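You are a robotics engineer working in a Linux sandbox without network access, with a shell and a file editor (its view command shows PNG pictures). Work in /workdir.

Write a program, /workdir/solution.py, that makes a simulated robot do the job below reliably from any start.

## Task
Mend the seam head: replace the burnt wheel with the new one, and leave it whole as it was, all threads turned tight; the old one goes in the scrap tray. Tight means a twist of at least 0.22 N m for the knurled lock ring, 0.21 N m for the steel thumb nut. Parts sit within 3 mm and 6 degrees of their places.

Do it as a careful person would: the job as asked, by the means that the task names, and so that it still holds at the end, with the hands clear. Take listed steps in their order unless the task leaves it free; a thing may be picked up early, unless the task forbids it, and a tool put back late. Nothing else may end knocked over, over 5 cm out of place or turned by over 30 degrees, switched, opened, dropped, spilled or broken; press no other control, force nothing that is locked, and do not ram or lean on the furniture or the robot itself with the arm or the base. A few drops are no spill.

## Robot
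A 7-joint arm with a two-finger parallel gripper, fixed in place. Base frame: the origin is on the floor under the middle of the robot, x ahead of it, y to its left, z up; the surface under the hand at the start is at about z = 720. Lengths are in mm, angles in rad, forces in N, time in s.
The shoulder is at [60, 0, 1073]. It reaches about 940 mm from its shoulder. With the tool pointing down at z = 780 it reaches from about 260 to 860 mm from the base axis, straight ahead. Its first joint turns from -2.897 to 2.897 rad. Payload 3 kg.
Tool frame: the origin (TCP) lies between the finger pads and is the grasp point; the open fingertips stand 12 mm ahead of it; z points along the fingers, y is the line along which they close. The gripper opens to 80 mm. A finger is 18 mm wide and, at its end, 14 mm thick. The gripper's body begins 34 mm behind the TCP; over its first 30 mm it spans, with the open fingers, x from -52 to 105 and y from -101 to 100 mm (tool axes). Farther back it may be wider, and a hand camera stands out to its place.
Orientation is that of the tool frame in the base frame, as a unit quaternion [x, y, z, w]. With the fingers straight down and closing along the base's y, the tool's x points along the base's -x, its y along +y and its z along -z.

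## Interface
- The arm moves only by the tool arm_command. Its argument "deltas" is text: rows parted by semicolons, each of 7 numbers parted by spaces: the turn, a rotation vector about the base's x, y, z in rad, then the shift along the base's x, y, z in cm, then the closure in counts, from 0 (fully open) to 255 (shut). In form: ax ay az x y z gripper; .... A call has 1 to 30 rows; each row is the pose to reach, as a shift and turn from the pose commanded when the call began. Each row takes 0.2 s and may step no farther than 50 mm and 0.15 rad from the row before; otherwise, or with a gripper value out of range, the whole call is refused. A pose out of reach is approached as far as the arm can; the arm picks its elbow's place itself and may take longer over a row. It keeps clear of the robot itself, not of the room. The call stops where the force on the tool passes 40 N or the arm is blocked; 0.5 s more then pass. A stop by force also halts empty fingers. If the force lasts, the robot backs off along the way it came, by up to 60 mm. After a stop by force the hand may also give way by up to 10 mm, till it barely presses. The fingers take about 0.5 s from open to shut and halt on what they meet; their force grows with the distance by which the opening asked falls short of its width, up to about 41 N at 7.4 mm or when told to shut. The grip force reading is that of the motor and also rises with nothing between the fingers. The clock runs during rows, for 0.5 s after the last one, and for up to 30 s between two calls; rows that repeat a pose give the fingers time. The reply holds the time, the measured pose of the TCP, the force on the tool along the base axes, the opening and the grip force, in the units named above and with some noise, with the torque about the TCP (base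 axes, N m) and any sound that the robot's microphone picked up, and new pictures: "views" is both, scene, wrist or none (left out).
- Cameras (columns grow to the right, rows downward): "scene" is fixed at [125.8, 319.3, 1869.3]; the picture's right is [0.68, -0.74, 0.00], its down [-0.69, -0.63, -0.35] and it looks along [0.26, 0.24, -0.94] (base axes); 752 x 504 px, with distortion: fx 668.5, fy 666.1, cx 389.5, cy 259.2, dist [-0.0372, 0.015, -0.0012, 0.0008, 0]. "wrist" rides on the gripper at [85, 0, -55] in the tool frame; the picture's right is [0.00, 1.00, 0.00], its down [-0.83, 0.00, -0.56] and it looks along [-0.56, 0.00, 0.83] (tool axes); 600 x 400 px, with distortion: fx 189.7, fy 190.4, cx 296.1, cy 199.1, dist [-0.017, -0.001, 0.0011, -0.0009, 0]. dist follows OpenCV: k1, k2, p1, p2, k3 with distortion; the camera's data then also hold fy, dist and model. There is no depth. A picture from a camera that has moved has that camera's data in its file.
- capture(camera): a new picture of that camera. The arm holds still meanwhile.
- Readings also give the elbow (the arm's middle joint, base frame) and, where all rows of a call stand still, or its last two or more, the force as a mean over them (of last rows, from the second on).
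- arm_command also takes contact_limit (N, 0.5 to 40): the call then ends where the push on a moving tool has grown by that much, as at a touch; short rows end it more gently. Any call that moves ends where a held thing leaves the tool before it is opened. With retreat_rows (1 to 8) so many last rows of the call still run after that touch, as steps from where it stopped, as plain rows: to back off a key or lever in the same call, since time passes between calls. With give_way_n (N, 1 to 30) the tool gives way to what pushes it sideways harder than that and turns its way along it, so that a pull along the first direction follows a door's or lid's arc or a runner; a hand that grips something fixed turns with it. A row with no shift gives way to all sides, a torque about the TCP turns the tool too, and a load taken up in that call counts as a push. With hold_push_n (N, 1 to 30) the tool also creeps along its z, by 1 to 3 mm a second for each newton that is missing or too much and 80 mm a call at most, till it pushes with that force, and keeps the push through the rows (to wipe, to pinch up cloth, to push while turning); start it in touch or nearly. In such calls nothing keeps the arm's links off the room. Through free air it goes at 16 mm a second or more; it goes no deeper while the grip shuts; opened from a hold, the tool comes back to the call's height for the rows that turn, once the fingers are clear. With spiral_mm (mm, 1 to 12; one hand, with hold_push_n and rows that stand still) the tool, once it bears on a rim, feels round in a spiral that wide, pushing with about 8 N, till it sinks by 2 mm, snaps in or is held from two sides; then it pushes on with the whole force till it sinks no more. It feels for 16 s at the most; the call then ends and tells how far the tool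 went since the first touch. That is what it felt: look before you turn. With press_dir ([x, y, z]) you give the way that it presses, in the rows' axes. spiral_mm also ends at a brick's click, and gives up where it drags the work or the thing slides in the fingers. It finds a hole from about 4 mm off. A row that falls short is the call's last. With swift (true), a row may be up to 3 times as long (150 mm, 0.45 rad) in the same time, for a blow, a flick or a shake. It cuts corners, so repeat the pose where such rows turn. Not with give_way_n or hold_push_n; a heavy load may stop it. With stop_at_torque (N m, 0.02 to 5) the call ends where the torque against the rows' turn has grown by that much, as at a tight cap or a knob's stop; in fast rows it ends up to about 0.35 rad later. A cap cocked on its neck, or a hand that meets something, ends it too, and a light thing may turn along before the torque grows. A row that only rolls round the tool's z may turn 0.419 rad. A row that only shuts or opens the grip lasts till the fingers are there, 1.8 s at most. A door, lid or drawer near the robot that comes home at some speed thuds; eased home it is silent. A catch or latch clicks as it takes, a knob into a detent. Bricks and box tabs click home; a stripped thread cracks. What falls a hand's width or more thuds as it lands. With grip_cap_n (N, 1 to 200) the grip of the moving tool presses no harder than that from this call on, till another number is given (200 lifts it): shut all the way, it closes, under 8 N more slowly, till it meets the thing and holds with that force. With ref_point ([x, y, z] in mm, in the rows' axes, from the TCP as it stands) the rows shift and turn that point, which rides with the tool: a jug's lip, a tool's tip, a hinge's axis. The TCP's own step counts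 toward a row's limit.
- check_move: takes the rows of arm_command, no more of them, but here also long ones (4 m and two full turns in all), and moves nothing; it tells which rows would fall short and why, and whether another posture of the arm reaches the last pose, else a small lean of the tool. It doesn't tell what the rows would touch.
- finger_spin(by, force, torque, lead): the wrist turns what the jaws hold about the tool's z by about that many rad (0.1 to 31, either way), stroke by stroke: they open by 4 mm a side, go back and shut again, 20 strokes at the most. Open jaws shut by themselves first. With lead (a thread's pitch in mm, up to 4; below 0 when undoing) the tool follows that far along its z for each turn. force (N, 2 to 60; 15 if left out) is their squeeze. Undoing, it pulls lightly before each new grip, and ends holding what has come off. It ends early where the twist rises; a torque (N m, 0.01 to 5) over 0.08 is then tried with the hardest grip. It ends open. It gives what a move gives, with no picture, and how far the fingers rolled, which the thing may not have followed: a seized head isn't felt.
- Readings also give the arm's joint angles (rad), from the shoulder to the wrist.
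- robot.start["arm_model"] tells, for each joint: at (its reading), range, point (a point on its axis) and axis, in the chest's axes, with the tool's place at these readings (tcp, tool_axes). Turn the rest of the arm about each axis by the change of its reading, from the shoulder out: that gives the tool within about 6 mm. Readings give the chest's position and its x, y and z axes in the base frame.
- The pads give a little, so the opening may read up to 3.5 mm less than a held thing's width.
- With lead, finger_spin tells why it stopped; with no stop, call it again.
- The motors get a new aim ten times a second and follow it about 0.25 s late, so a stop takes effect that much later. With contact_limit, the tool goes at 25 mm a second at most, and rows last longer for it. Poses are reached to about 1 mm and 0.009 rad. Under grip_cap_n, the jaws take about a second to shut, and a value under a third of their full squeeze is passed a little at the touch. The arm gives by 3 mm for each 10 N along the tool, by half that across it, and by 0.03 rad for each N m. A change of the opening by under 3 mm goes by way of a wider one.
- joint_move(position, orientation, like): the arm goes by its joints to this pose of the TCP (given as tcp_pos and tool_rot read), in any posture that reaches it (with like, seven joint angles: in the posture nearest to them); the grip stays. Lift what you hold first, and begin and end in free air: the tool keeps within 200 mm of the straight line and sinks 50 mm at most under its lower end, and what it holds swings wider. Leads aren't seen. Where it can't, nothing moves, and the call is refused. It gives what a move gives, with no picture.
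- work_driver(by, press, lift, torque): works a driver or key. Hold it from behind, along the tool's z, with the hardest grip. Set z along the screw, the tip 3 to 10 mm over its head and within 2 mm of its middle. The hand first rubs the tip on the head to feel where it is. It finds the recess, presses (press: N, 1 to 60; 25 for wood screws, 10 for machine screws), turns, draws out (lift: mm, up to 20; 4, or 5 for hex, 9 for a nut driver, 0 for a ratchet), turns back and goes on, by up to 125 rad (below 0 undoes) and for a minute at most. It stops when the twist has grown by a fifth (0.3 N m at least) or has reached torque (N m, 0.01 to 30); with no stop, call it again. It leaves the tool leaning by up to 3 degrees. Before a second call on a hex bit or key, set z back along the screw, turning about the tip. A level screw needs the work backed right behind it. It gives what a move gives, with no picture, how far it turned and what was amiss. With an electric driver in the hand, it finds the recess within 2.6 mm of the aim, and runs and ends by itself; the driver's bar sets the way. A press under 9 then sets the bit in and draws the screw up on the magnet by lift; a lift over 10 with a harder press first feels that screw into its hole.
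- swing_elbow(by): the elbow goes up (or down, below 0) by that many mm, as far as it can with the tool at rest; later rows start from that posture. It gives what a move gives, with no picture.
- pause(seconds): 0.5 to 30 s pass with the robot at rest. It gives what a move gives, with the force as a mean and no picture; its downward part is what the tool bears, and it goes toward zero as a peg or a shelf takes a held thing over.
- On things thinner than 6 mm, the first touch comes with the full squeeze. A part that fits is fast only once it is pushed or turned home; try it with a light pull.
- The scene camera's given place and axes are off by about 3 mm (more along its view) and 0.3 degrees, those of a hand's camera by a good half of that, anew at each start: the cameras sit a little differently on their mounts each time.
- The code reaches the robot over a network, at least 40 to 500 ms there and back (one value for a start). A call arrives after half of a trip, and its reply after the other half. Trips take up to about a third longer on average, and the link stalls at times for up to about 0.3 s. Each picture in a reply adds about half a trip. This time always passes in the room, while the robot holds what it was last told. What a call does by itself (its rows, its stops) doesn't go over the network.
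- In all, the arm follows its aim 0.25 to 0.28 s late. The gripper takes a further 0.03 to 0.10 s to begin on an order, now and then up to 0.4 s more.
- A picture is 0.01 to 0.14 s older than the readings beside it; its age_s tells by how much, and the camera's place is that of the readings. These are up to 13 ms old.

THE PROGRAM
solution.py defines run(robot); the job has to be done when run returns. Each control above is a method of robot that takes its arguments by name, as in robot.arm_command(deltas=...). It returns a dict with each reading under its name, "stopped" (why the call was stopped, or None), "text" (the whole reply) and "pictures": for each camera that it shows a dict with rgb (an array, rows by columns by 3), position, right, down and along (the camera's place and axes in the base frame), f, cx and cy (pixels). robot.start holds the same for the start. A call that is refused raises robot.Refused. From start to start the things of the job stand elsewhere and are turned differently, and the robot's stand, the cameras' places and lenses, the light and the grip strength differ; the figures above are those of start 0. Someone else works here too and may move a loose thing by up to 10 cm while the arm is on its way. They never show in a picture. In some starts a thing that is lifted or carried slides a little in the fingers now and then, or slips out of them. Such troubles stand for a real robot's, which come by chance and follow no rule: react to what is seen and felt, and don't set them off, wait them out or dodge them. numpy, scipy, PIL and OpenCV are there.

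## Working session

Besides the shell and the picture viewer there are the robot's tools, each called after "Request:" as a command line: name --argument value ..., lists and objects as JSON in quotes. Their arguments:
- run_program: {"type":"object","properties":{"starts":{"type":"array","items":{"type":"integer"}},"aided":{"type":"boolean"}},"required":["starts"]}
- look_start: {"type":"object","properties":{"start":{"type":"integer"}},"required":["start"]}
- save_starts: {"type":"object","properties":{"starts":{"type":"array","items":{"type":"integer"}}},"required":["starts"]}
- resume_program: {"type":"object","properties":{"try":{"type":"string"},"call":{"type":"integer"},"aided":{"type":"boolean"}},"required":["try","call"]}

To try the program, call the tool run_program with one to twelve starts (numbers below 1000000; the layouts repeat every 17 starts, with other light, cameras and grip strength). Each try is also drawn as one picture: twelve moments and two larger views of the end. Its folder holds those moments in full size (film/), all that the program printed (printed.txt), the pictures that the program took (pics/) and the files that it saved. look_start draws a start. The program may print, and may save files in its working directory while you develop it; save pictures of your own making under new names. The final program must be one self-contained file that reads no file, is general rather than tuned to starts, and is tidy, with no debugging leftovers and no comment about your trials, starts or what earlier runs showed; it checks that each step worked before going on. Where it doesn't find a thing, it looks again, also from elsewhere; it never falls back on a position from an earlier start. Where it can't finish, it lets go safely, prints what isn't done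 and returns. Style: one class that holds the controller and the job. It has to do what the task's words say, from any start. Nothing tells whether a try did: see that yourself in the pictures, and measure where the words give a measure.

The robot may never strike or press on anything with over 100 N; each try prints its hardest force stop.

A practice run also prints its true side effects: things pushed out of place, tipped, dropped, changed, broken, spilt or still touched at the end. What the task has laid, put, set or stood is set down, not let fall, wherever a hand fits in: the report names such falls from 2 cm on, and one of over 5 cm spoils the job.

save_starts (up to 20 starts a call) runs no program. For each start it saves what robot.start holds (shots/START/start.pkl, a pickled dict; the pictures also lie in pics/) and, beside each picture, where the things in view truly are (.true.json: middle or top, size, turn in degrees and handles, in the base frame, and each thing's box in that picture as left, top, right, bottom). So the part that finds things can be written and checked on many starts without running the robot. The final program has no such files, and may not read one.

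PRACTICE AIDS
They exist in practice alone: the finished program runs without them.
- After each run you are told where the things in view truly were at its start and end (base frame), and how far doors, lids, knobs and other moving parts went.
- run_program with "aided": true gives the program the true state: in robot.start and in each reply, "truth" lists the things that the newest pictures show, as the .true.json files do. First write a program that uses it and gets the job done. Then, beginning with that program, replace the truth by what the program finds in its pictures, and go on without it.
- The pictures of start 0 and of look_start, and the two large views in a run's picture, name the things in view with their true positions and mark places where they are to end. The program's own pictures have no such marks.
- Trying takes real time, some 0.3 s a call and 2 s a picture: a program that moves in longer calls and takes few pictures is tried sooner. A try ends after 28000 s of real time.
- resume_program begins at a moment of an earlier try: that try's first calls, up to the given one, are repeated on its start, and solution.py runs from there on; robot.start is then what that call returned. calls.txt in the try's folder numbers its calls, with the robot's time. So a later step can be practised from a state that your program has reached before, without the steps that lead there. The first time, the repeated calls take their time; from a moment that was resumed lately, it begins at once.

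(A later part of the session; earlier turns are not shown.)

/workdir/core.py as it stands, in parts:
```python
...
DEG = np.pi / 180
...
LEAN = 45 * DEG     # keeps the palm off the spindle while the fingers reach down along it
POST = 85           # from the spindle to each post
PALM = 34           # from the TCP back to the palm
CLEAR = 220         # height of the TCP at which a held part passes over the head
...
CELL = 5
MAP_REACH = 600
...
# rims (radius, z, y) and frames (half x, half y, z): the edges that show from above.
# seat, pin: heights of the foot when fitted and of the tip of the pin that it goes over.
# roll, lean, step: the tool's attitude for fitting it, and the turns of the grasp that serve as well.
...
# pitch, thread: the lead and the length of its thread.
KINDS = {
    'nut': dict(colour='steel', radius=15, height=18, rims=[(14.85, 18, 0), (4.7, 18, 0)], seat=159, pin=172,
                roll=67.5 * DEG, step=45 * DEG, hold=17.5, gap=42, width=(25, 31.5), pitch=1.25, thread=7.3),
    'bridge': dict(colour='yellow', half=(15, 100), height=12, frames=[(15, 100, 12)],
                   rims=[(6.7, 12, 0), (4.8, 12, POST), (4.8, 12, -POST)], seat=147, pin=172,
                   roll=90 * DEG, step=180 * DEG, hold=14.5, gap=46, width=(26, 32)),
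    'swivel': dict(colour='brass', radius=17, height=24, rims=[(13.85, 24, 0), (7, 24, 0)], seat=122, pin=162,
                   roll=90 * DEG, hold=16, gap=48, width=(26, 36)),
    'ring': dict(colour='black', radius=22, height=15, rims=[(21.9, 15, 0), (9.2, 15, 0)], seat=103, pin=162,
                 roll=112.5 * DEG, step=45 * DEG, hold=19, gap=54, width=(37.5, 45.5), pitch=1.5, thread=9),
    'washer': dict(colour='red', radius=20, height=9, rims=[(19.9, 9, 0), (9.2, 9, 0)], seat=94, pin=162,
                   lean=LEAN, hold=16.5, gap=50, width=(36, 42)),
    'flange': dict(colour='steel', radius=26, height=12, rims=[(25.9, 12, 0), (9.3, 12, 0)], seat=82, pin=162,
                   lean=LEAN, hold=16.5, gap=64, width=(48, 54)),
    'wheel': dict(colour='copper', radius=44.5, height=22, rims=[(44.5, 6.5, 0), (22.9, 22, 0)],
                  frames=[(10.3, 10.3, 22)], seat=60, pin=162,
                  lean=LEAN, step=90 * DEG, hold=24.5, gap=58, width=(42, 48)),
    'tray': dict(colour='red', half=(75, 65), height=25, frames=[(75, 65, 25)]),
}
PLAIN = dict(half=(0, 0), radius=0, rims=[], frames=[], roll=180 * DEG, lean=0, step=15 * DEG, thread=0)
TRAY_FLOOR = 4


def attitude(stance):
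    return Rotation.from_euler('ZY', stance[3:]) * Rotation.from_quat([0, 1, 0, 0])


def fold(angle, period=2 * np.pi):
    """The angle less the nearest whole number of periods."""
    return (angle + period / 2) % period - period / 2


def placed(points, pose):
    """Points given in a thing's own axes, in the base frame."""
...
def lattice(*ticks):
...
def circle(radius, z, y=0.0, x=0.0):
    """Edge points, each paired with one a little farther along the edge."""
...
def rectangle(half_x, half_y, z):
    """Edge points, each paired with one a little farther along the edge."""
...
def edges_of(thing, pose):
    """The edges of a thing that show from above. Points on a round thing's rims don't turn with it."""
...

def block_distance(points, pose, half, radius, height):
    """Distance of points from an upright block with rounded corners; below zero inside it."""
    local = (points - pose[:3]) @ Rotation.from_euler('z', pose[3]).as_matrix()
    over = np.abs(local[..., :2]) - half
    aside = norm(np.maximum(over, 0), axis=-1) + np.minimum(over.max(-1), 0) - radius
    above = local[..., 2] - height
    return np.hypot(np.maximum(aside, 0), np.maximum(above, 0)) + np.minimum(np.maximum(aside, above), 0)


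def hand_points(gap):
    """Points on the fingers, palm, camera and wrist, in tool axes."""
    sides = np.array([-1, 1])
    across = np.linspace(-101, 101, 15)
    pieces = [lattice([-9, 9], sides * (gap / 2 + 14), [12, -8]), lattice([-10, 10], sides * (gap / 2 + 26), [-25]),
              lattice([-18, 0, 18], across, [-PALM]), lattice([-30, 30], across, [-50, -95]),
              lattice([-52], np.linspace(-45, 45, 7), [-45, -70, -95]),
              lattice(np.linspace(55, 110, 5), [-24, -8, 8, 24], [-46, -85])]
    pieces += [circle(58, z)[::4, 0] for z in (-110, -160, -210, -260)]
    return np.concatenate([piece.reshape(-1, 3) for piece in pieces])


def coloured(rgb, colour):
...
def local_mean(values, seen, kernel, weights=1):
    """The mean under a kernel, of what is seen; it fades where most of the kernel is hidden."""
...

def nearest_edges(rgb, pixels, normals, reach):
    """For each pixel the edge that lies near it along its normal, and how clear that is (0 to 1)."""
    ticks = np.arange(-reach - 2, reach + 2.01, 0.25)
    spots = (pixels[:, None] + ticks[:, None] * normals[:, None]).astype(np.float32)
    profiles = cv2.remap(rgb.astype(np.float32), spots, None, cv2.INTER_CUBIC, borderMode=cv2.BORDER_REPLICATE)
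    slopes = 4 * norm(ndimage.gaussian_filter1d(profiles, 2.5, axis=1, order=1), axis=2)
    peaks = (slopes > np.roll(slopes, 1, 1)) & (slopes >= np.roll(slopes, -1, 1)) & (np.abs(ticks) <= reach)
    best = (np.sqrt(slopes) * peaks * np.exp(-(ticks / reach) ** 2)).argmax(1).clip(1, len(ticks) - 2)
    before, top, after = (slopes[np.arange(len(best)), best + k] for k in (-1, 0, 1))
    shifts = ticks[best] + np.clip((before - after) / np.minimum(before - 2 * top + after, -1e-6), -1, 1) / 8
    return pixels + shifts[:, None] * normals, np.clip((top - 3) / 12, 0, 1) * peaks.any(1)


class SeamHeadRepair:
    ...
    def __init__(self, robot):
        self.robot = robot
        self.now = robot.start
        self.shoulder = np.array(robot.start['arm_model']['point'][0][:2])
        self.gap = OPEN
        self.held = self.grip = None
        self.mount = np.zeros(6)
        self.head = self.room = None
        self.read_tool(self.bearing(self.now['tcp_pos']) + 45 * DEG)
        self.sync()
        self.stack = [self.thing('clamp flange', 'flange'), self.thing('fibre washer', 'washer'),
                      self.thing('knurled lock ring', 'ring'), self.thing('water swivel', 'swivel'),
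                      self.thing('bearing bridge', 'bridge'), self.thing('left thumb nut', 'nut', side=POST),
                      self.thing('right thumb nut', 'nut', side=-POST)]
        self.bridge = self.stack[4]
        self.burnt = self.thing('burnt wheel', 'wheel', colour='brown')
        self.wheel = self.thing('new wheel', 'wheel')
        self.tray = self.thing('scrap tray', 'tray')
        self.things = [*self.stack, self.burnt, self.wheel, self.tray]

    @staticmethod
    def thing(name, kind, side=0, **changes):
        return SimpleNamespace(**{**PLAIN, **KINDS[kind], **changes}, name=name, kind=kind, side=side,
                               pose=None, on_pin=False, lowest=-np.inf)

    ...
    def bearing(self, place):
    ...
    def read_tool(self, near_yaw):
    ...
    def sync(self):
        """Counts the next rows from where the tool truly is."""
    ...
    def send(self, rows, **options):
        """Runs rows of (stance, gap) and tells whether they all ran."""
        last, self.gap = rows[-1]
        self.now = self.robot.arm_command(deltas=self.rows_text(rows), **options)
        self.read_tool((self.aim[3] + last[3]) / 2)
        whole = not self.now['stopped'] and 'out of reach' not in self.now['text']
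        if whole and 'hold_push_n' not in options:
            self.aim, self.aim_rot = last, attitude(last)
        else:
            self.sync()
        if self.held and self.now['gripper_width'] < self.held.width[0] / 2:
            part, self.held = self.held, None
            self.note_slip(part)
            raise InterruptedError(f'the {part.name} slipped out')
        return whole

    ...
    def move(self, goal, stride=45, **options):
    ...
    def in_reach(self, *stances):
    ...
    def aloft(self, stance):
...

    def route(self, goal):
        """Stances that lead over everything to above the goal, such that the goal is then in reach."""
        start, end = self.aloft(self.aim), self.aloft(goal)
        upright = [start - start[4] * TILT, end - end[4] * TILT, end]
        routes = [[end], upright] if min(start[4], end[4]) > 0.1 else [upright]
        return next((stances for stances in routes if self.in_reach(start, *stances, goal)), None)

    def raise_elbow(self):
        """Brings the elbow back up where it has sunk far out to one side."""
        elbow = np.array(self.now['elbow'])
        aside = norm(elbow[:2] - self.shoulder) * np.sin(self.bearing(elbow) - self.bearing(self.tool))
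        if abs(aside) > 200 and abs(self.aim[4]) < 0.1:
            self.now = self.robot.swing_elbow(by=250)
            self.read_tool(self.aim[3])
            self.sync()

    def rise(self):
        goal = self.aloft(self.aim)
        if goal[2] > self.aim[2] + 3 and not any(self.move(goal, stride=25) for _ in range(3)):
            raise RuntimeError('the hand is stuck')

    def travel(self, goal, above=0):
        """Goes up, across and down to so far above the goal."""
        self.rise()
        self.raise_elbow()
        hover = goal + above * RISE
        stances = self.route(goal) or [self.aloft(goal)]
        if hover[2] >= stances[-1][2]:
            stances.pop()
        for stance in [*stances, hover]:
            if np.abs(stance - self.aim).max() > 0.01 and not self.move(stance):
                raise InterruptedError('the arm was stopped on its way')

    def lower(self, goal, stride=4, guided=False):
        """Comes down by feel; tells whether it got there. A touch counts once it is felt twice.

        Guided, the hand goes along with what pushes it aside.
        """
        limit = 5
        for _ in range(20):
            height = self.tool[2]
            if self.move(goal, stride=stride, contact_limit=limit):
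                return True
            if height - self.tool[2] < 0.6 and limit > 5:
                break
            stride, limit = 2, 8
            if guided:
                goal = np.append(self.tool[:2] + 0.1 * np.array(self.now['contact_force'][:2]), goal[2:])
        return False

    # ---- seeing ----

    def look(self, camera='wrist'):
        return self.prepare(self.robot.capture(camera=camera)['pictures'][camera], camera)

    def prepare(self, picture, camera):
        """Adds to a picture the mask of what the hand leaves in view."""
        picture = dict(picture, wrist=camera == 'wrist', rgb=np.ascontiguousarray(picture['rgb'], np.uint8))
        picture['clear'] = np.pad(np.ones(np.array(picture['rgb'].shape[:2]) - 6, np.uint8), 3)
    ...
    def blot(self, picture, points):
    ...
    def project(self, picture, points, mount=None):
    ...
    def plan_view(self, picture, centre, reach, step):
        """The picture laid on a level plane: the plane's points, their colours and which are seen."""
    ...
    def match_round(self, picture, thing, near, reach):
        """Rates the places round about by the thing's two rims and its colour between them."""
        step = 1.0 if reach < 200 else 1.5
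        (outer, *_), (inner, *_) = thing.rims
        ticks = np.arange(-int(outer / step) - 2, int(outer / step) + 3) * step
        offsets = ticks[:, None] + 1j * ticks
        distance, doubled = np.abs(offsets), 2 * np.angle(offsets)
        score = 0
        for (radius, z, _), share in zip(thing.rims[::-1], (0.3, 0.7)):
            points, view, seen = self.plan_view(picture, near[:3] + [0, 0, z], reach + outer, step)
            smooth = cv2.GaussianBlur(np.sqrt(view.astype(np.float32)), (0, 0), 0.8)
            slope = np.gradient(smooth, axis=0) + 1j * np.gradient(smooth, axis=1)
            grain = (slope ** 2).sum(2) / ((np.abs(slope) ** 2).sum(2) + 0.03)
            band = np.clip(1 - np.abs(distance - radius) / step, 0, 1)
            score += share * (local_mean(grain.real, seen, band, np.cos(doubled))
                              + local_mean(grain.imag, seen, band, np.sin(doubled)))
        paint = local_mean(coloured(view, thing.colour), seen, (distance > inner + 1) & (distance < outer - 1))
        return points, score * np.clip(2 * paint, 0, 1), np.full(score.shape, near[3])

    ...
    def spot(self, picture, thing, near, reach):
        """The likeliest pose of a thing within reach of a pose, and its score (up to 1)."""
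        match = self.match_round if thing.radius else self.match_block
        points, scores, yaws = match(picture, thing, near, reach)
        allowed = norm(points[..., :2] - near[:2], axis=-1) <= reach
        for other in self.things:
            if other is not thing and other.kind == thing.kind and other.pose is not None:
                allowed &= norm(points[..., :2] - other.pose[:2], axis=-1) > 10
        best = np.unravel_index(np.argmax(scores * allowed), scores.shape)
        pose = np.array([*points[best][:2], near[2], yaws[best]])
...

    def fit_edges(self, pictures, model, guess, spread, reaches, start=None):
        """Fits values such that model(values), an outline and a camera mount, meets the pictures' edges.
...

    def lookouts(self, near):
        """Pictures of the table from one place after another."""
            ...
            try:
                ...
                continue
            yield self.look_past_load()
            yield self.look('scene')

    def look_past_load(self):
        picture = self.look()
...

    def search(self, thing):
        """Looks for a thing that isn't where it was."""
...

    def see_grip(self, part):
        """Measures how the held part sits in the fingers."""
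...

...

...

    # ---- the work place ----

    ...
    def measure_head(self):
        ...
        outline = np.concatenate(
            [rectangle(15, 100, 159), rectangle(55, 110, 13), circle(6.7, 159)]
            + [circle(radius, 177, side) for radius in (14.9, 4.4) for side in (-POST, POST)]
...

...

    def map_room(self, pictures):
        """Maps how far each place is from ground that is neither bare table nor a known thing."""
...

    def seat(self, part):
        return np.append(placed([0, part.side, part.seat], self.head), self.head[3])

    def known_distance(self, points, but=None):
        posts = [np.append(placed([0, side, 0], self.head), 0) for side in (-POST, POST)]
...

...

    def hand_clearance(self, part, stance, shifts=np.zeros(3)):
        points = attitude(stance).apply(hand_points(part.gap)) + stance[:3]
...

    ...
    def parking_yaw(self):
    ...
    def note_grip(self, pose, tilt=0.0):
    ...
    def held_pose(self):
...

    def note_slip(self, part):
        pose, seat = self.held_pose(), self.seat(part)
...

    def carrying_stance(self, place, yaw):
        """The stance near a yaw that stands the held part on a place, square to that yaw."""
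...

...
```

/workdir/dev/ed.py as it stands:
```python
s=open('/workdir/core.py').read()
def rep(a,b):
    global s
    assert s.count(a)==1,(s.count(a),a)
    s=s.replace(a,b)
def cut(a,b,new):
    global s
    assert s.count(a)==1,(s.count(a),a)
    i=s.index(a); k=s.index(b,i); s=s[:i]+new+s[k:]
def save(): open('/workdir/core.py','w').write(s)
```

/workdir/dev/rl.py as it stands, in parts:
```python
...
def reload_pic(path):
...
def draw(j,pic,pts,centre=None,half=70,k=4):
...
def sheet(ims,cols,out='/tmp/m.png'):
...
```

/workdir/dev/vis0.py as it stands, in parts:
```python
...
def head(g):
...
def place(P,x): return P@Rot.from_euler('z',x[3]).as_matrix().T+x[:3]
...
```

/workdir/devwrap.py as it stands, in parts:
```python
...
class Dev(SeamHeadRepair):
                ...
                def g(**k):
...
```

```bash
cd /workdir && cat > /tmp/t.py <<'EOF'
exec(open('/workdir/dev/rl.py').read())
import glob,re
out=[]
for run in ['019_start2']+[f'020_start{k}' for k in (1,3,4,8,9)]:
    for n in re.findall(r'PIC (\d+) wrist fit/see_grip',open(f'runs/{run}/log.txt').read()):
        j,pic,T=reload_pic(f'runs/{run}/p{int(n):02d}.pkl'); part=j.held
        closing=j.tool_rot.apply([0,1,0]); g=np.append(j.held_pose(),0)
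        def model(v):
            up=edges_of(part,np.array([0,0,-part.height/2,v[3]]))
            return up@Rotation.from_rotvec(v[4]*closing).as_matrix().T+v[:3]+[0,0,part.height/2],None
        v,sh=j.fit_edges([pic],model,g,np.array([3,3,3,.05,.1]),(7,5,3,1.5))
        t=[x for x in T if x['name'].split()[-2:]==part.name.split()[-2:]]; t=min(t,key=lambda x:norm(x['centre']-g[:3]))
        R=Rotation.from_euler('z',-j.tool[3]); c=np.array(t['centre'])-[0,0,part.height/2]
        out.append(f"{part.kind:7s} {run[4:]} fit {R.apply(v[:3]-g[:3]).round(1)} tilt {v[4]/DEG:.1f} sh {sh:.2f} | true {R.apply(c-g[:3]).round(1)} {t['tilt']}")
print('\n'.join(sorted(out)))
EOF
python /tmp/t.py
```

```text
bridge  start2 fit [ 0.4 -0.7  0.1] tilt -0.1 sh 0.96 | true [ 0.2 -0.4 -0. ] 0
bridge  start3 fit [ 0.4  0.9 -0. ] tilt 0.1 sh 0.99 | true [ 0.2  0.2 -0.2] 0
bridge  start4 fit [ 0.7 -0.9  0.3] tilt -0.3 sh 0.97 | true [-0.2 -0.3 -0.8] 0
bridge  start8 fit [ 0.1 -0.8  0.4] tilt 0.2 sh 0.93 | true [-0.5  0.2 -0.4] 0
bridge  start9 fit [0.3 0.7 0.1] tilt -0.1 sh 0.95 | true [-0.7 -0.3 -1.3] 0
flange  start1 fit [ 2.   1.2 -1.5] tilt -0.4 sh 0.96 | true [ 2.5 -0.1 -1.7] 0
flange  start2 fit [-0.2  0.7 -1.2] tilt 0.3 sh 0.99 | true [ 1.1 -0.1 -0.8] 0
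flange  start3 fit [ 1.4  0.3 -0.6] tilt -0.9 sh 0.99 | true [ 0.3 -0.3 -0.2] 0
flange  start4 fit [-1.4 -0.5 -2.6] tilt 0.8 sh 1.00 | true [ 0.3  0.2 -2.9] 0
flange  start8 fit [-0.6 -0.1 -0.6] tilt 0.0 sh 1.00 | true [-0.2  0.2 -1.3] 0
flange  start9 fit [ 0.  -0.6 -1.2] tilt -1.3 sh 0.96 | true [-1.3 -0.2 -1.3] 0
nut     start2 fit [ 0.5 -0.7  0. ] tilt -1.0 sh 0.85 | true [ 0.3 -0.3 -0. ] 1
nut     start2 fit [ 0.6 -0.7  0. ] tilt -1.2 sh 0.90 | true [-0.5  0.3 -0.5] 0
nut     start3 fit [ 0.3  0.6 -0.8] tilt -1.2 sh 0.92 | true [-0.  -0.2 -1. ] 0
nut     start3 fit [-0.1  1.  -0.1] tilt -0.8 sh 0.97 | true [ 0.2 -0.1 -0.7] 1
nut     start4 fit [ 1.4 -0.7  0. ] tilt -1.6 sh 0.82 | true [-0.6  0.3 -0.5] 0
nut     start4 fit [-0.7 -0.4 -0.9] tilt -0.4 sh 0.85 | true [-0.7  0.3 -2.2] 0
nut     start8 fit [ 0.9 -0.1  0. ] tilt -1.1 sh 0.85 | true [ 0.4  0.4 -1.1] 0
nut     start8 fit [1.  0.2 0.1] tilt -1.4 sh 0.90 | true [-0.3  0.8 -0.5] 0
nut     start9 fit [ 0.2  0.2 -1.5] tilt 1.7 sh 0.54 | true [5.1 0.2 2.9] 47
ring    start2 fit [ 0.8 -0.8  0.2] tilt 0.4 sh 0.90 | true [0.1 0.1 0. ] 0
ring    start2 fit [ 1.  -0.4 -0.2] tilt 0.1 sh 0.94 | true [0.2 0.1 0.1] 0
ring    start2 fit [ 1.4 -0.8 -0.5] tilt -0.1 sh 0.91 | true [-0.1  0.1 -0. ] 0
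ring    start3 fit [0.1 1.2 0.1] tilt 0.5 sh 0.91 | true [ 0.2  0.1 -0.7] 0
ring    start4 fit [-1.4 -0.5  0.8] tilt 0.6 sh 0.88 | true [-1.   0.2 -0.2] 0
ring    start8 fit [ 1.1 -0.8 -0.4] tilt -0.5 sh 0.86 | true [-0.   0.2 -1.2] 0
ring    start9 fit [ 0.5  0.1 -0.3] tilt 0.1 sh 0.84 | true [-1.1  0.4 -1.3] 0
swivel  start2 fit [ 0.7 -0.8 -0.6] tilt 0.9 sh 0.91 | true [-0.6  0.1 -0.9] 0
swivel  start3 fit [0.1 1.1 0.2] tilt -0.7 sh 0.91 | true [-0.2  0.2 -0.2] 0
swivel  start4 fit [ 0.9 -0.9 -0.4] tilt -1.2 sh 0.86 | true [-1.   0.6 -0.5] 0
swivel  start8 fit [ 0.3 -0.8 -0.1] tilt -0.9 sh 0.83 | true [-0.2  0.5 -0.5] 0
swivel  start9 fit [-0.8  0.2  0. ] tilt -1.5 sh 0.88 | true [-1.7  0.2 -1.1] 1
washer  start1 fit [-2.6  1.2 -0.1] tilt 0.7 sh 0.91 | true [-2.3 -0.6 -0.3] 1
washer  start2 fit [ 0.4 -0.7 -0.4] tilt 1.2 sh 0.99 | true [ 0.7 -0.8 -0.4] 0
washer  start3 fit [ 1.2 -0.1 -0.4] tilt 0.2 sh 0.96 | true [ 0.7 -0.4 -0.2] 0
washer  start4 fit [-1.3 -0.4 -0.6] tilt -2.4 sh 0.99 | true [ 0.  -0.2 -1.1] 0
washer  start8 fit [-0.9  0.2 -0.2] tilt -0.4 sh 0.96 | true [-0.4 -0.2 -0.6] 0
washer  start9 fit [-3.5 -0.7  0.4] tilt -1.4 sh 0.98 | true [-4.   0.5 -2.1] 5
wheel   start1 fit [-0.2  1.  -0.7] tilt 1.2 sh 0.95 | true [ 0.6  0.1 -1.8] 0
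wheel   start2 fit [ 0.4  1.4 -0.6] tilt 1.0 sh 0.99 | true [ 1.2  0.8 -1. ] 0
wheel   start3 fit [-0.4  0.4 -0.1] tilt 1.4 sh 0.98 | true [-1.   0.2 -0.9] 0
wheel   start4 fit [-1.8 -0.8 -0.1] tilt 1.0 sh 0.96 | true [-0.8 -0.7 -1.2] 0
wheel   start8 fit [-0.6  0.1 -0.1] tilt 1.3 sh 0.97 | true [ 0.5  0.3 -1.2] 0
wheel   start9 fit [-0.5 -1.  -1. ] tilt -1.7 sh 0.93 | true [-1.3  0.2 -0.9] 0
```

```bash
cd /workdir && cat > /tmp/e.py <<'EOF'
exec(open('dev/ed.py').read())
cut("KINDS = {","TRAY_FLOOR",'''KINDS = {
    'nut': dict(colour='steel', radius=15, height=18, rims=[(14.85, 18, 0), (4.7, 18, 0)],
                body=[(8, 0, 7), (15, 7, 18)], waist=12.5, reversible=False, seat=159, pin=172,
                roll=67.5 * DEG, step=45 * DEG, hold=17.5, gap=42, width=(25, 31.5), pitch=1.25, thread=7.3),
    'bridge': dict(colour='yellow', half=(15, 100), height=12, frames=[(15, 100, 12)],
                   rims=[(6.7, 12, 0), (4.8, 12, POST), (4.8, 12, -POST)], seat=147, pin=172,
                   roll=90 * DEG, step=180 * DEG, hold=14.5, gap=46, width=(26, 32)),
    'swivel': dict(colour='brass', radius=17, height=24, rims=[(13.85, 24, 0), (7, 24, 0)],
                   body=[(14, 0, 24), (17, 7, 17)], waist=12, seat=122, pin=162,
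                   roll=90 * DEG, hold=16, gap=48, width=(26, 36)),
    'ring': dict(colour='black', radius=22, height=15, rims=[(21.9, 15, 0), (9.2, 15, 0)],
                 body=[(22, 0, 15)], waist=7.5, seat=103, pin=162,
                 roll=112.5 * DEG, step=45 * DEG, hold=19, gap=54, width=(37.5, 45.5), pitch=1.5, thread=9),
    'washer': dict(colour='red', radius=20, height=9, rims=[(19.9, 9, 0), (9.2, 9, 0)],
                   body=[(20, 0, 9)], waist=4.5, seat=94, pin=162, lean=LEAN, hold=15.8, gap=50, width=(34, 42)),
    'flange': dict(colour='steel', radius=26, height=12, rims=[(25.9, 12, 0), (9.3, 12, 0)],
                   body=[(26, 0, 12)], waist=6, seat=82, pin=162, lean=LEAN, hold=16, gap=64, width=(47, 54)),
    'wheel': dict(colour='copper', radius=44.5, height=22, rims=[(44.5, 6.5, 0), (22.9, 22, 0)],
                  frames=[(10.3, 10.3, 22)], body=[(44.5, 0, 8), (23, 8, 22)], waist=17, reversible=False,
                  seat=60, pin=162, lean=LEAN, step=90 * DEG, hold=24.5, gap=58, width=(42, 48)),
    'tray': dict(colour='red', half=(75, 65), height=25, frames=[(75, 65, 25)]),
}
PLAIN = dict(half=(0, 0), radius=0, rims=[], frames=[], reversible=True, roll=180 * DEG, lean=0, step=15 * DEG,
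             thread=0)
''')
rep('''# seat, pin:''','''# body (radius, from z, to z), waist: the cylinders that make a round part, and the height to grip it at.
# seat, pin:''')
rep('''def block_distance(''','''def contour(part, axis, sight):
    """The edges of a round part that show from a direction, about its waist, with its axis as given."""
    slant = np.clip(axis @ sight, -1, 1)
    pieces = [circle(radius, z) for radius, *ends in part.body for z in ends]
    if not part.frames:
        pieces += [circle(part.rims[1][0], z) for z in (0, part.height)]
    pieces += [lattice([0], [-radius, radius], np.arange(low + 1, high, 2)).reshape(-1, 1, 3) + [[0, 0, 0], [0, 0, 0.1]]
               for radius, low, high in part.body if abs(slant) < 0.9]
    pairs = np.concatenate(pieces)
    rays = pairs[:, :1] + np.arange(1, 2 * part.radius)[:, None] * [np.sqrt(1 - slant ** 2), 0, slant]
    hidden = np.any([(norm(rays[..., :2], axis=2) < radius - 0.1) & (rays[..., 2] > low) & (rays[..., 2] < high)
                     for radius, low, high in part.body], (0, 2))
    across = np.cross(axis, sight + 1e-6)
    across /= norm(across)
    return (pairs[~hidden] - [0, 0, part.waist]) @ np.array([np.cross(across, axis), across, axis])


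def resting_height(part, tilt):
    """How high the waist of a round part lies over its lowest point."""
    return max(radius * abs(np.sin(tilt)) + (part.waist - z) * np.cos(tilt) for radius, *ends in part.body for z in ends)


def block_distance(''')
rep('''def nearest_edges(''','''def grain(rgb):
    """How clearly an edge runs through each pixel (0 to 1), with twice the angle of its normal."""
    smooth = cv2.GaussianBlur(np.sqrt(rgb.astype(np.float32)), (0, 0), 0.8)
    slope = np.gradient(smooth, axis=0) + 1j * np.gradient(smooth, axis=1)
    return (slope ** 2).sum(2) / ((np.abs(slope) ** 2).sum(2) + 0.03)


def nearest_edges(''')
cut('''            smooth = cv2.GaussianBlur(np.sqrt(view''','''        paint = local_mean(coloured(view, thing.colour), seen, (dist''','''            edges = grain(view)
            band = np.clip(1 - np.abs(distance - radius) / step, 0, 1)
            score += share * (local_mean(edges.real, seen, band, np.cos(doubled))
                              + local_mean(edges.imag, seen, band, np.sin(doubled)))
''')
rep('''    def lookouts(self''','''    def match_lying(self, pictures, part, near):
        """The waist and the axis of a round part that lies anyhow near a place, and their score."""
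        grains = [grain(picture['rgb']) * picture['clear'] for picture in pictures]

        def rate(axis, middle, shifts):
            scores = 0
            for picture, edges in zip(pictures, grains):
                sight = picture['position'] - middle
                pixels = self.project(picture, middle + contour(part, axis, sight / norm(sight)))
                normals = np.exp(-2j * np.angle((pixels[:, 1] - pixels[:, 0]) @ [1, -1j]))
                moves = self.project(picture, middle + shifts) - self.project(picture, middle)
                columns, rows = np.rint(pixels[:, :1] + moves).astype(int).T
                found = edges[rows.clip(0, edges.shape[0] - 1), columns.clip(0, edges.shape[1] - 1)]
                scores = scores + (found @ normals).real / len(normals) / len(pictures)
            return scores.max(), middle + shifts[scores.argmax()], axis

        def refine(match):
            for step in (1, 1, 0.5, 0.5):
                _, middle, axis = match
                shifts = step * lattice(*[[-2, -1, 0, 1, 2]] * 3).reshape(-1, 3)
                axes = axis + 0.08 * step * np.vstack([np.zeros(3), np.eye(3), -np.eye(3)])
                match = max((rate(trial / norm(trial), middle, shifts) for trial in axes), key=lambda m: m[0])
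            return match

        ticks = np.arange(-15, 16, 1.5)
        spread = lattice(ticks, ticks, np.arange(-0.5, 6, 2)).reshape(-1, 3)
        matches = []
        for tilt in np.linspace(0, np.pi, 17)[:9 if part.reversible else None]:
            for turn in np.linspace(0, 2 * np.pi, int(30 * np.sin(tilt)) + 1, endpoint=False):
                axis = Rotation.from_euler('ZY', [turn, tilt]).apply([0, 0, 1])
                matches.append(rate(axis, near[:3] + [0, 0, resting_height(part, tilt)], spread))
        matches.sort(key=lambda m: -m[0])
        return max(map(refine, matches[:12]), key=lambda m: m[0])

    def lookouts(self''')
save()
EOF
python /tmp/e.py; cat > dev/t4.py <<'EOF'
exec(open('/workdir/dev/rl.py').read())
import time
rng=np.random.default_rng(0); ims=[]
for n,k,c,tilt in [(2,5,[439,240,735],152),(7,6,[459,270,729],0),(12,3,[454,313,732],180),(17,5,[438,269,740],134),(22,6,[499,232,734],90),(27,2,[533,67,727],180),(32,5,[459,264,734],90),(39,3,[501,120,736],90),(44,5,[458,387,734],90),(49,2,[458,150,740],90),(54,3,[463,181,736],90),(59,1,[342,287,724],0),(64,0,[457,184,744],90),(39,5,[501,120,736],-1),(44,3,[458,387,734],-1),(12,5,[454,313,732],-1),(59,2,[342,287,724],-1),(7,5,[411,250,724],-1)]:
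    P=[reload_pic(f'runs/021_start3/p{n+i:02d}.pkl') for i in (1,2,3)]; j=P[0][0]; part=j.stack[k]
    near=np.array([*(c[:2]+rng.uniform(-7,7,2)),j.head[2]]); txt=''
    for use in ([0,1,2],[0,1]):
        t=time.time(); sc,w,ax=j.match_lying([P[i][1] for i in use],part,near)
        txt+=f" | {sc:.2f} err {(w+ax*(part.height/2-part.waist)-c).round(1)} tilt {np.arccos(ax[2])/DEG:.0f} {time.time()-t:.1f}s"
        if len(use)==3:
            pic=P[1][1]; sg=pic['position']-w; ims.append(draw(j,pic,w+contour(part,ax,sg/norm(sg))[:,0],half=42,k=3))
    print(n,part.kind,tilt,txt)
sheet(ims,6)
EOF
python dev/t4.py
```

```text
2 nut 152  | 0.77 err [-1.1  0.3  1.5] tilt 154 5.7s | 0.76 err [-0.7  0.8  0.6] tilt 157 4.1s
7 nut 0  | 0.91 err [-0.4  0.4 -0.1] tilt 2 6.5s | 0.88 err [-0.2  0.4  0.1] tilt 5 4.5s
12 swivel 180  | 0.85 err [-1.1  0.8  0.5] tilt 5 6.0s | 0.85 err [-1.1  0.8  1.5] tilt 7 3.8s
17 nut 134  | 0.75 err [-0.8  0.2  1.1] tilt 138 7.1s | 0.75 err [-0.9  1.2  0.5] tilt 136 4.2s
22 nut 90  | 0.55 err [-1.3  0.1  1.5] tilt 85 6.0s | 0.59 err [-0.6  1.1  0.8] tilt 81 4.3s
27 ring 180  | 0.83 err [-1.1  0.5  0.2] tilt 1 4.2s | 0.85 err [-1.6  0.   0.2] tilt 3 3.1s
32 nut 90  | 0.52 err [0.5 0.6 0.5] tilt 90 6.5s | 0.57 err [-0.   1.1  0.7] tilt 92 4.2s
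39 swivel 90  | 0.54 err [-0.8 -0.5  1.5] tilt 88 5.4s | 0.53 err [-0.3  0.5  0.5] tilt 88 3.5s
44 nut 90  | 0.59 err [ 0.1  0.5 -1.3] tilt 92 5.8s | 0.58 err [-0.4  0.  -0.5] tilt 90 4.0s
49 ring 90  | 0.66 err [-0.8 -0.6  0.5] tilt 92 4.3s | 0.73 err [-0.3  1.4  0. ] tilt 88 2.9s
54 swivel 90  | 0.51 err [-0.1 -0.3 -0.3] tilt 86 5.5s | 0.49 err [-0.1  0.2 -1. ] tilt 88 3.4s
59 washer 0  | 0.96 err [-0.6 -0.4  1.5] tilt 2 3.4s | 0.96 err [-0.6 -0.4  1.4] tilt 2 2.4s
64 flange 90  | 0.67 err [-0.4 -0.6  1.5] tilt 90 4.5s | 0.71 err [-0.4 -0.6  1.5] tilt 90 2.9s
39 nut -1  | 0.49 err [-4.1 -4.   2.5] tilt 92 6.6s | 0.49 err [7.7 2.  5. ] tilt 76 4.5s
44 swivel -1  | 0.36 err [-3.4 -3.4 -5.5] tilt 18 5.8s | 0.39 err [-4.9 -0.4 -4.5] tilt 2 3.8s
12 nut -1  | 0.86 err [-0.8  2.1  1.4] tilt 11 6.5s | 0.84 err [1.  0.6 2.3] tilt 15 4.3s
59 ring -1  | 0.85 err [ 0.4 -0.4 -2.5] tilt 5 4.6s | 0.86 err [-0.1 -0.4 -1.5] tilt 7 3.4s
7 nut -1  | 0.41 err [-2.7 -0.5  5.2] tilt 164 7.2s | 0.41 err [-0.7  0.1 -1. ] tilt 170 5.0s
```

View /tmp/m.png

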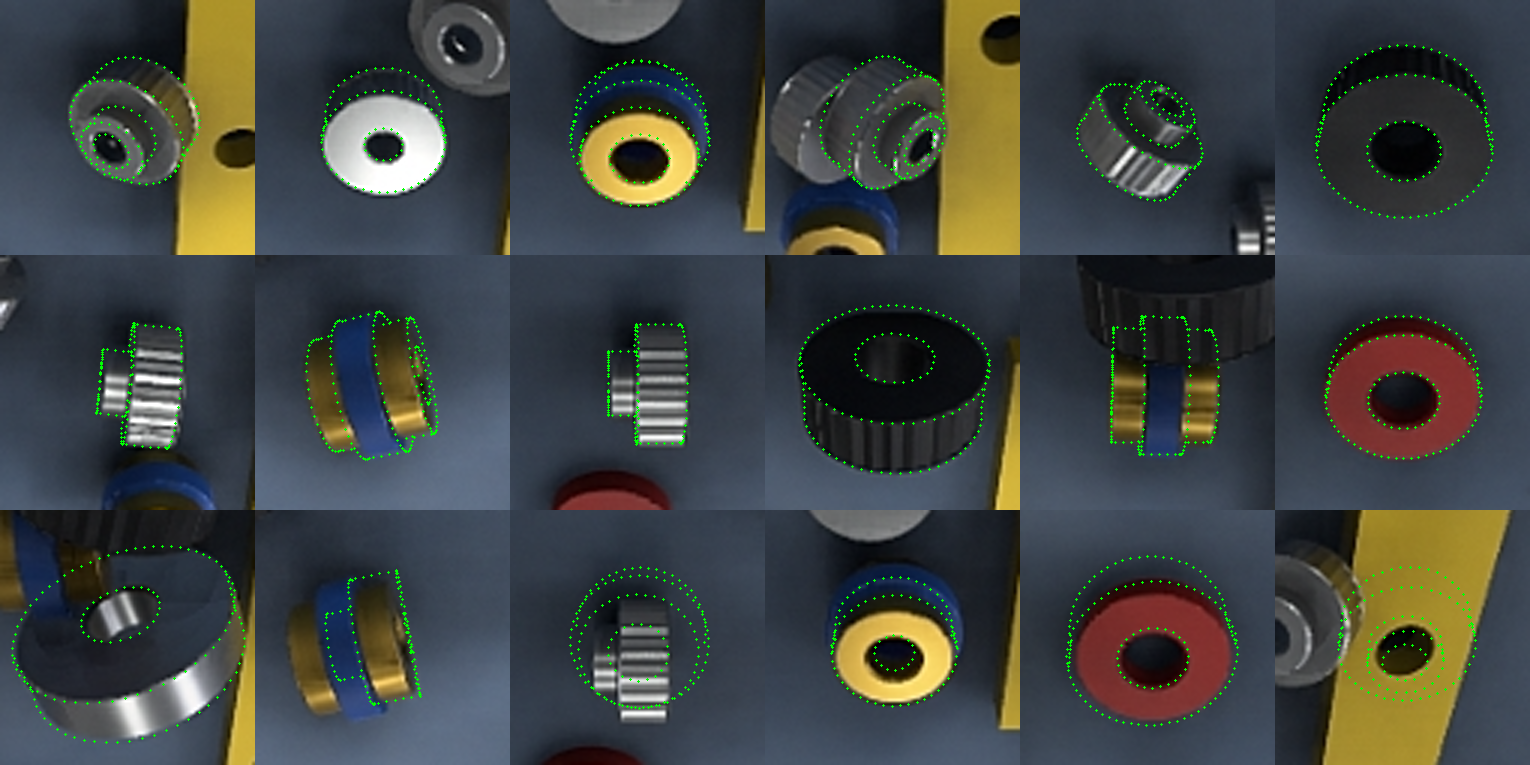

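```bash
cd /workdir && cp core.py dev/core_021.py && cat > /tmp/e.py <<'EOF'
exec(open('dev/ed.py').read())
# ---- state
rep('''                               pose=None, on_pin=False, lowest=-np.inf)''','''                               pose=None, on_pin=False, astray=False, lowest=-np.inf, failed_yaws=[])''')
rep('''        self.head = self.room = None
''','''        self.head = self.room = self.table_tint = None
''')
rep('''        self.things = [*self.stack, self.burnt, self.wheel, self.tray]
''','''        self.things = [*self.stack, self.burnt, self.wheel, self.tray]
        self.steps = [(part, self.park, 'take off') for part in (*self.stack[::-1], self.burnt)]
        self.steps += [(self.burnt, self.scrap, 'scrap')]
        self.steps += [(part, self.fit, 'fit') for part in (self.wheel, *self.stack)]
''')
rep('''POST = 85 ''','''LEANS = np.array([-25, 0, 25, 50]) * DEG    # what the table leaves room for
POST = 85 ''')
rep('''TRAY_FLOOR = 4
''','''TRAY_FLOOR = 4
PLATE = (55, 110, 13)   # half sizes and height of the head's base plate
SHANK = 20              # length of the square on the spindle that the wheel sits on
''')
rep('''            part, self.held = self.held, None
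            self.note_slip(part)
''','''            part = self.held
            part.pose, part.on_pin, part.astray, self.held = self.held_pose(), False, True, None
''')
cut('''    def note_slip(''','''    def carrying_stance''','')
# ---- moving
cut('''    def route(self''','''    def raise_elbow''','''    def route(self, goal):
        """Stances that lead over everything to above the goal, such that the goal is then in reach."""
        start, end = self.aloft(self.aim), self.aloft(goal)
        routes = [[end]] if min(start[4], end[4]) > 0.1 else []
        routes.append([upright(start), upright(end), end])
        if start[4] > 0.1:
            sideways = np.array([*start[:3], self.bearing(start) + 90 * DEG, start[4]])
            routes.append([sideways, upright(sideways), upright(end), end])
        return next((stances for stances in routes if self.in_reach(start, *stances, goal)), None)

    def unwind(self):
        """Where the arm's posture bars the way to a plain one, goes there by the joints; tells if it did."""
        plain = np.array([*placed([-150, 0, CLEAR + 150], self.head), self.parking_yaw(), 0])
        if self.route(plain):
            return False
        self.rise()
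        self.move(np.append(plain[:3], self.aim[3:]))
        self.now = self.robot.joint_move(position=plain[:3].tolist(), orientation=attitude(plain).as_quat().tolist(),
                                         like=[float(self.bearing(plain)), 0.1, 0, 2, 0, 1.1, -0.9])
        self.read_tool(plain[3])
        self.sync()
        return True

    def first_in_reach(self, stances):
        def first():
            return next((stance for stance in stances if self.route(stance)), None)
        found = first()
        return first() if found is None and self.unwind() else found

''')
rep('''def fold(''','''def upright(stance):
    return np.append(stance[:4], 0)


def fold(''')
rep('''        stances = self.route(goal) or [self.aloft(goal)]
''','''        stances = self.route(goal) or self.unwind() and self.route(goal)
        if not stances:
            raise InterruptedError('a place was out of reach')
''')
cut('''        limit = 5
''','''    # ---- seeing''','''        limit = 5
        for touches in range(20):
            height = self.tool[2]
            if self.move(goal, stride=stride, contact_limit=limit):
                if self.tool[2] < goal[2] + 2.7:
                    return True
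                self.move(self.tool)
            if touches and height - self.tool[2] < 0.6:
                break
            stride = 2
            if guided:
                goal = np.append(self.tool[:2] + 0.1 * np.array(self.now['contact_force'][:2]), goal[2:])
                limit = 8 if self.tool[2] > goal[2] + 8 else 5
        return False

''')
# ---- seeing
rep('''        allowed = norm(points[..., :2] - near[:2], axis=-1) <= reach
        for other in self.things:
            if other is not thing and other.kind == thing.kind and other.pose is not None:
                allowed &= norm(points[..., :2] - other.pose[:2], axis=-1) > 10
''','''        allowed = norm(points[..., :2] - near[:2], axis=-1) <= reach
        for other in self.loose_things(but=thing):
            if self.tray not in (thing, other):
                allowed &= block_distance(points, other.pose, other.half, 10, 99) > 0
''')
rep('''        return max(map(refine, matches[:12]), key=lambda m: m[0])
''','''        score, waist, axis = max(map(refine, matches[:12]), key=lambda m: m[0])
        paint = []
        for picture in pictures:
            outside = dict(picture, clear=np.ones_like(picture['clear']))
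            self.blot(outside, waist + contour(part, axis, picture['position'] - waist)[:, 0])
            inside = outside['clear'] == 0
            paint.append(coloured(picture['rgb'], part.colour)[inside].sum() / max(inside.sum(), 1))
        return score * min(4 * np.mean(paint), 1), waist, axis
''')
rep('''                sight = picture['position'] - middle
                pixels = self.project(picture, middle + contour(part, axis, sight / norm(sight)))
''','''                pixels = self.project(picture, middle + contour(part, axis, picture['position'] - middle))
''')
rep('''np.clip(axis @ sight, -1, 1)''','''np.clip(axis @ sight / norm(sight), -1, 1)''')
rep('''"""The waist and the axis of a round part that lies anyhow near a place, and their score."""''','''"""The score, waist and axis of the best fit of a round part that lies anyhow near a place."""''')
rep('''            yield self.look_past_load()
''','''            yield self.past_load(self.look())
''')
cut('''    def look_past_load''','''    def search(''','''    def past_load(self, picture):
        """The picture without what a held part hides."""
        picture = dict(picture, clear=picture['clear'].copy())
        if self.held:
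            self.blot(picture, block_corners(self.held_pose(), self.held.half, self.held.radius + 2, self.held.height))
        return picture

''')
rep('''def hand_points(''','''def block_corners(pose, half, radius, height):
    corners = lattice([-half[0], half[0]], [-half[1], half[1]], [0, height]).reshape(-1, 1, 3)
    return placed(corners + circle(radius, 0)[:, 0], pose).reshape(-1, 3)


def hand_points(''')
cut('''    def see_grip(''','''    # ---- the work place''','''    def see_grip(self, picture):
        """Measures how the held part sits in the fingers; tells whether it was seen clearly."""
        part, closing = self.held, self.tool_rot.apply([0, 1, 0])
        middle = np.array([0, 0, part.height / 2])

        def model(values):
            edges = edges_of(part, np.append(-middle, values[3]))
            return edges @ Rotation.from_rotvec(values[4] * closing).as_matrix().T + values[:3] + middle, None

        guess = np.append(self.held_pose(), self.tool[4] - self.grip.lean)
        values, share = self.fit_edges([picture], model, guess, np.array([3, 3, 3, 0.05, 0.1]), (7, 5, 3, 1.5))
        if share > 0.68:
            self.note_grip(values[:4], values[4] if abs(values[4]) > (0.01 if part is self.bridge else 0.05) else 0)
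            self.grip.offset[1] /= 2
        return share > 0.68

''')
rep("rectangle(55, 110, 13)","rectangle(*PLATE)")
# ---- work place
cut('''    def map_room(''','''    def seat(''','''    def bare_table(self, picture, centre, reach, step):
        """A level plane's points, which of them show the bare table, and which are seen at all."""
        points, view, seen = self.plan_view(picture, centre, reach, step)
        logs = np.log(cv2.GaussianBlur(view.astype(np.float32), (0, 0), 0.7) + 4)
        tint, seen = logs - logs.mean(2, keepdims=True), seen > 0
        near = seen & (norm(points - centre[:3], axis=2) < 320)
        if self.table_tint is None:
            front = norm(points[..., :2] - self.shoulder, axis=2) < norm(centre[:2] - self.shoulder)
            self.table_tint = np.median(tint[near & front], 0)
        alike = near & (tint @ self.table_tint > 0.6 * self.table_tint @ self.table_tint)
        usual = np.median(tint[alike], 0) if alike.any() else self.table_tint
        return points, seen & (norm(tint - usual, axis=2) < 0.35 * norm(self.table_tint)), seen

    def map_room(self, pictures):
        """Maps how far each place is from ground that is neither bare table nor a known thing."""
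        points, bare, _ = zip(*[self.bare_table(picture, self.head, MAP_REACH, CELL) for picture in pictures])
        unknown = ~ndimage.binary_opening(np.any(bare, 0)) & (self.known_distance(points[0]) > 12)
        unknown = ndimage.binary_opening(unknown, iterations=2)
        self.room = CELL * (ndimage.distance_transform_edt(~unknown) - ndimage.distance_transform_edt(unknown))

    def mark_blocked(self, place):
        ticks = np.arange(len(self.room)) * CELL - MAP_REACH
        self.room = np.minimum(self.room, norm(lattice(ticks, ticks) + self.head[:2] - place[:2], axis=2))

    def room_at(self, points):
        cells = np.moveaxis(points[..., :2] - self.head[:2] + MAP_REACH, -1, 0) / CELL
        return ndimage.map_coordinates(self.room, cells, order=1, mode='nearest')

''')
cut('''    def known_distance(''','''    def hand_clearance''','''    def known_things(self, but=None):
        return [thing for thing in self.things if thing.pose is not None and not thing.astray and thing is not but]

    def loose_things(self, but):
        return [thing for thing in self.known_things(but) if not thing.on_pin and thing is not self.held]

    def blocks(self, but):
        """The head's plate, boss, spindle and posts, and the things, as upright blocks."""
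        blocks = [(self.head, PLATE[:2], 0, 18), (self.head, (0, 0), 38, 60), (self.head, (0, 0), 13, 162)]
        blocks += [(np.append(placed([0, side, 0], self.head), 0), (0, 0), 9, 172) for side in (-POST, POST)]
        return blocks + [(thing.pose, thing.half, thing.radius, thing.height) for thing in self.known_things(but)]

    def known_distance(self, points, but=None):
        return np.min([block_distance(points, *block) for block in self.blocks(but)], 0)

    def clearance(self, points, but):
        """Distance of points from all but one thing. What is unknown is taken to rise steeply."""
        return np.minimum(self.known_distance(points, but), self.room_at(points) + 0.4 * (points[..., 2] - self.head[2]))

''')
save()
EOF
python /tmp/e.py; python - <<'EOF'
exec(open('/workdir/dev/ed.py').read())
rep("if self.tray not in (thing, other):","if 'tray' not in (thing.kind, other.kind):")
save()
EOF
sed -i 's/contour(part,ax,sg\/norm(sg))/contour(part,ax,sg)/; s/for use in (\[0,1,2\],\[0,1\])/for use in ([0,1,2],)/' dev/t4.py; python dev/t4.py
```

```text
2 nut 152  | 0.77 err [-1.1  0.3  1.5] tilt 154 7.1s
7 nut 0  | 0.91 err [-0.4  0.4 -0.1] tilt 2 7.0s
12 swivel 180  | 0.85 err [-1.1  0.8  0.5] tilt 5 5.9s
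17 nut 134  | 0.75 err [-0.8  0.2  1.1] tilt 138 7.0s
22 nut 90  | 0.55 err [-1.3  0.1  1.5] tilt 85 6.7s
27 ring 180  | 0.83 err [-1.1  0.5  0.2] tilt 1 4.6s
32 nut 90  | 0.52 err [0.5 0.6 0.5] tilt 90 6.8s
39 swivel 90  | 0.54 err [-0.8 -0.5  1.5] tilt 88 5.8s
44 nut 90  | 0.59 err [ 0.1  0.5 -1.3] tilt 92 6.5s
49 ring 90  | 0.66 err [-0.8 -0.6  0.5] tilt 92 4.4s
54 swivel 90  | 0.51 err [-0.1 -0.3 -0.3] tilt 86 5.9s
59 washer 0  | 0.96 err [-0.6 -0.4  1.5] tilt 2 4.3s
64 flange 90  | 0.67 err [-0.4 -0.6  1.5] tilt 90 4.7s
39 nut -1  | 0.39 err [-4.1 -4.   2.5] tilt 92 7.0s
44 swivel -1  | 0.00 err [-3.4 -3.4 -5.5] tilt 18 6.0s
12 nut -1  | 0.30 err [-0.8  2.1  1.4] tilt 11 6.9s
59 ring -1  | 0.85 err [ 0.4 -0.4 -2.5] tilt 5 4.8s
7 nut -1  | 0.10 err [-2.7 -0.5  5.2] tilt 164 7.1s
```

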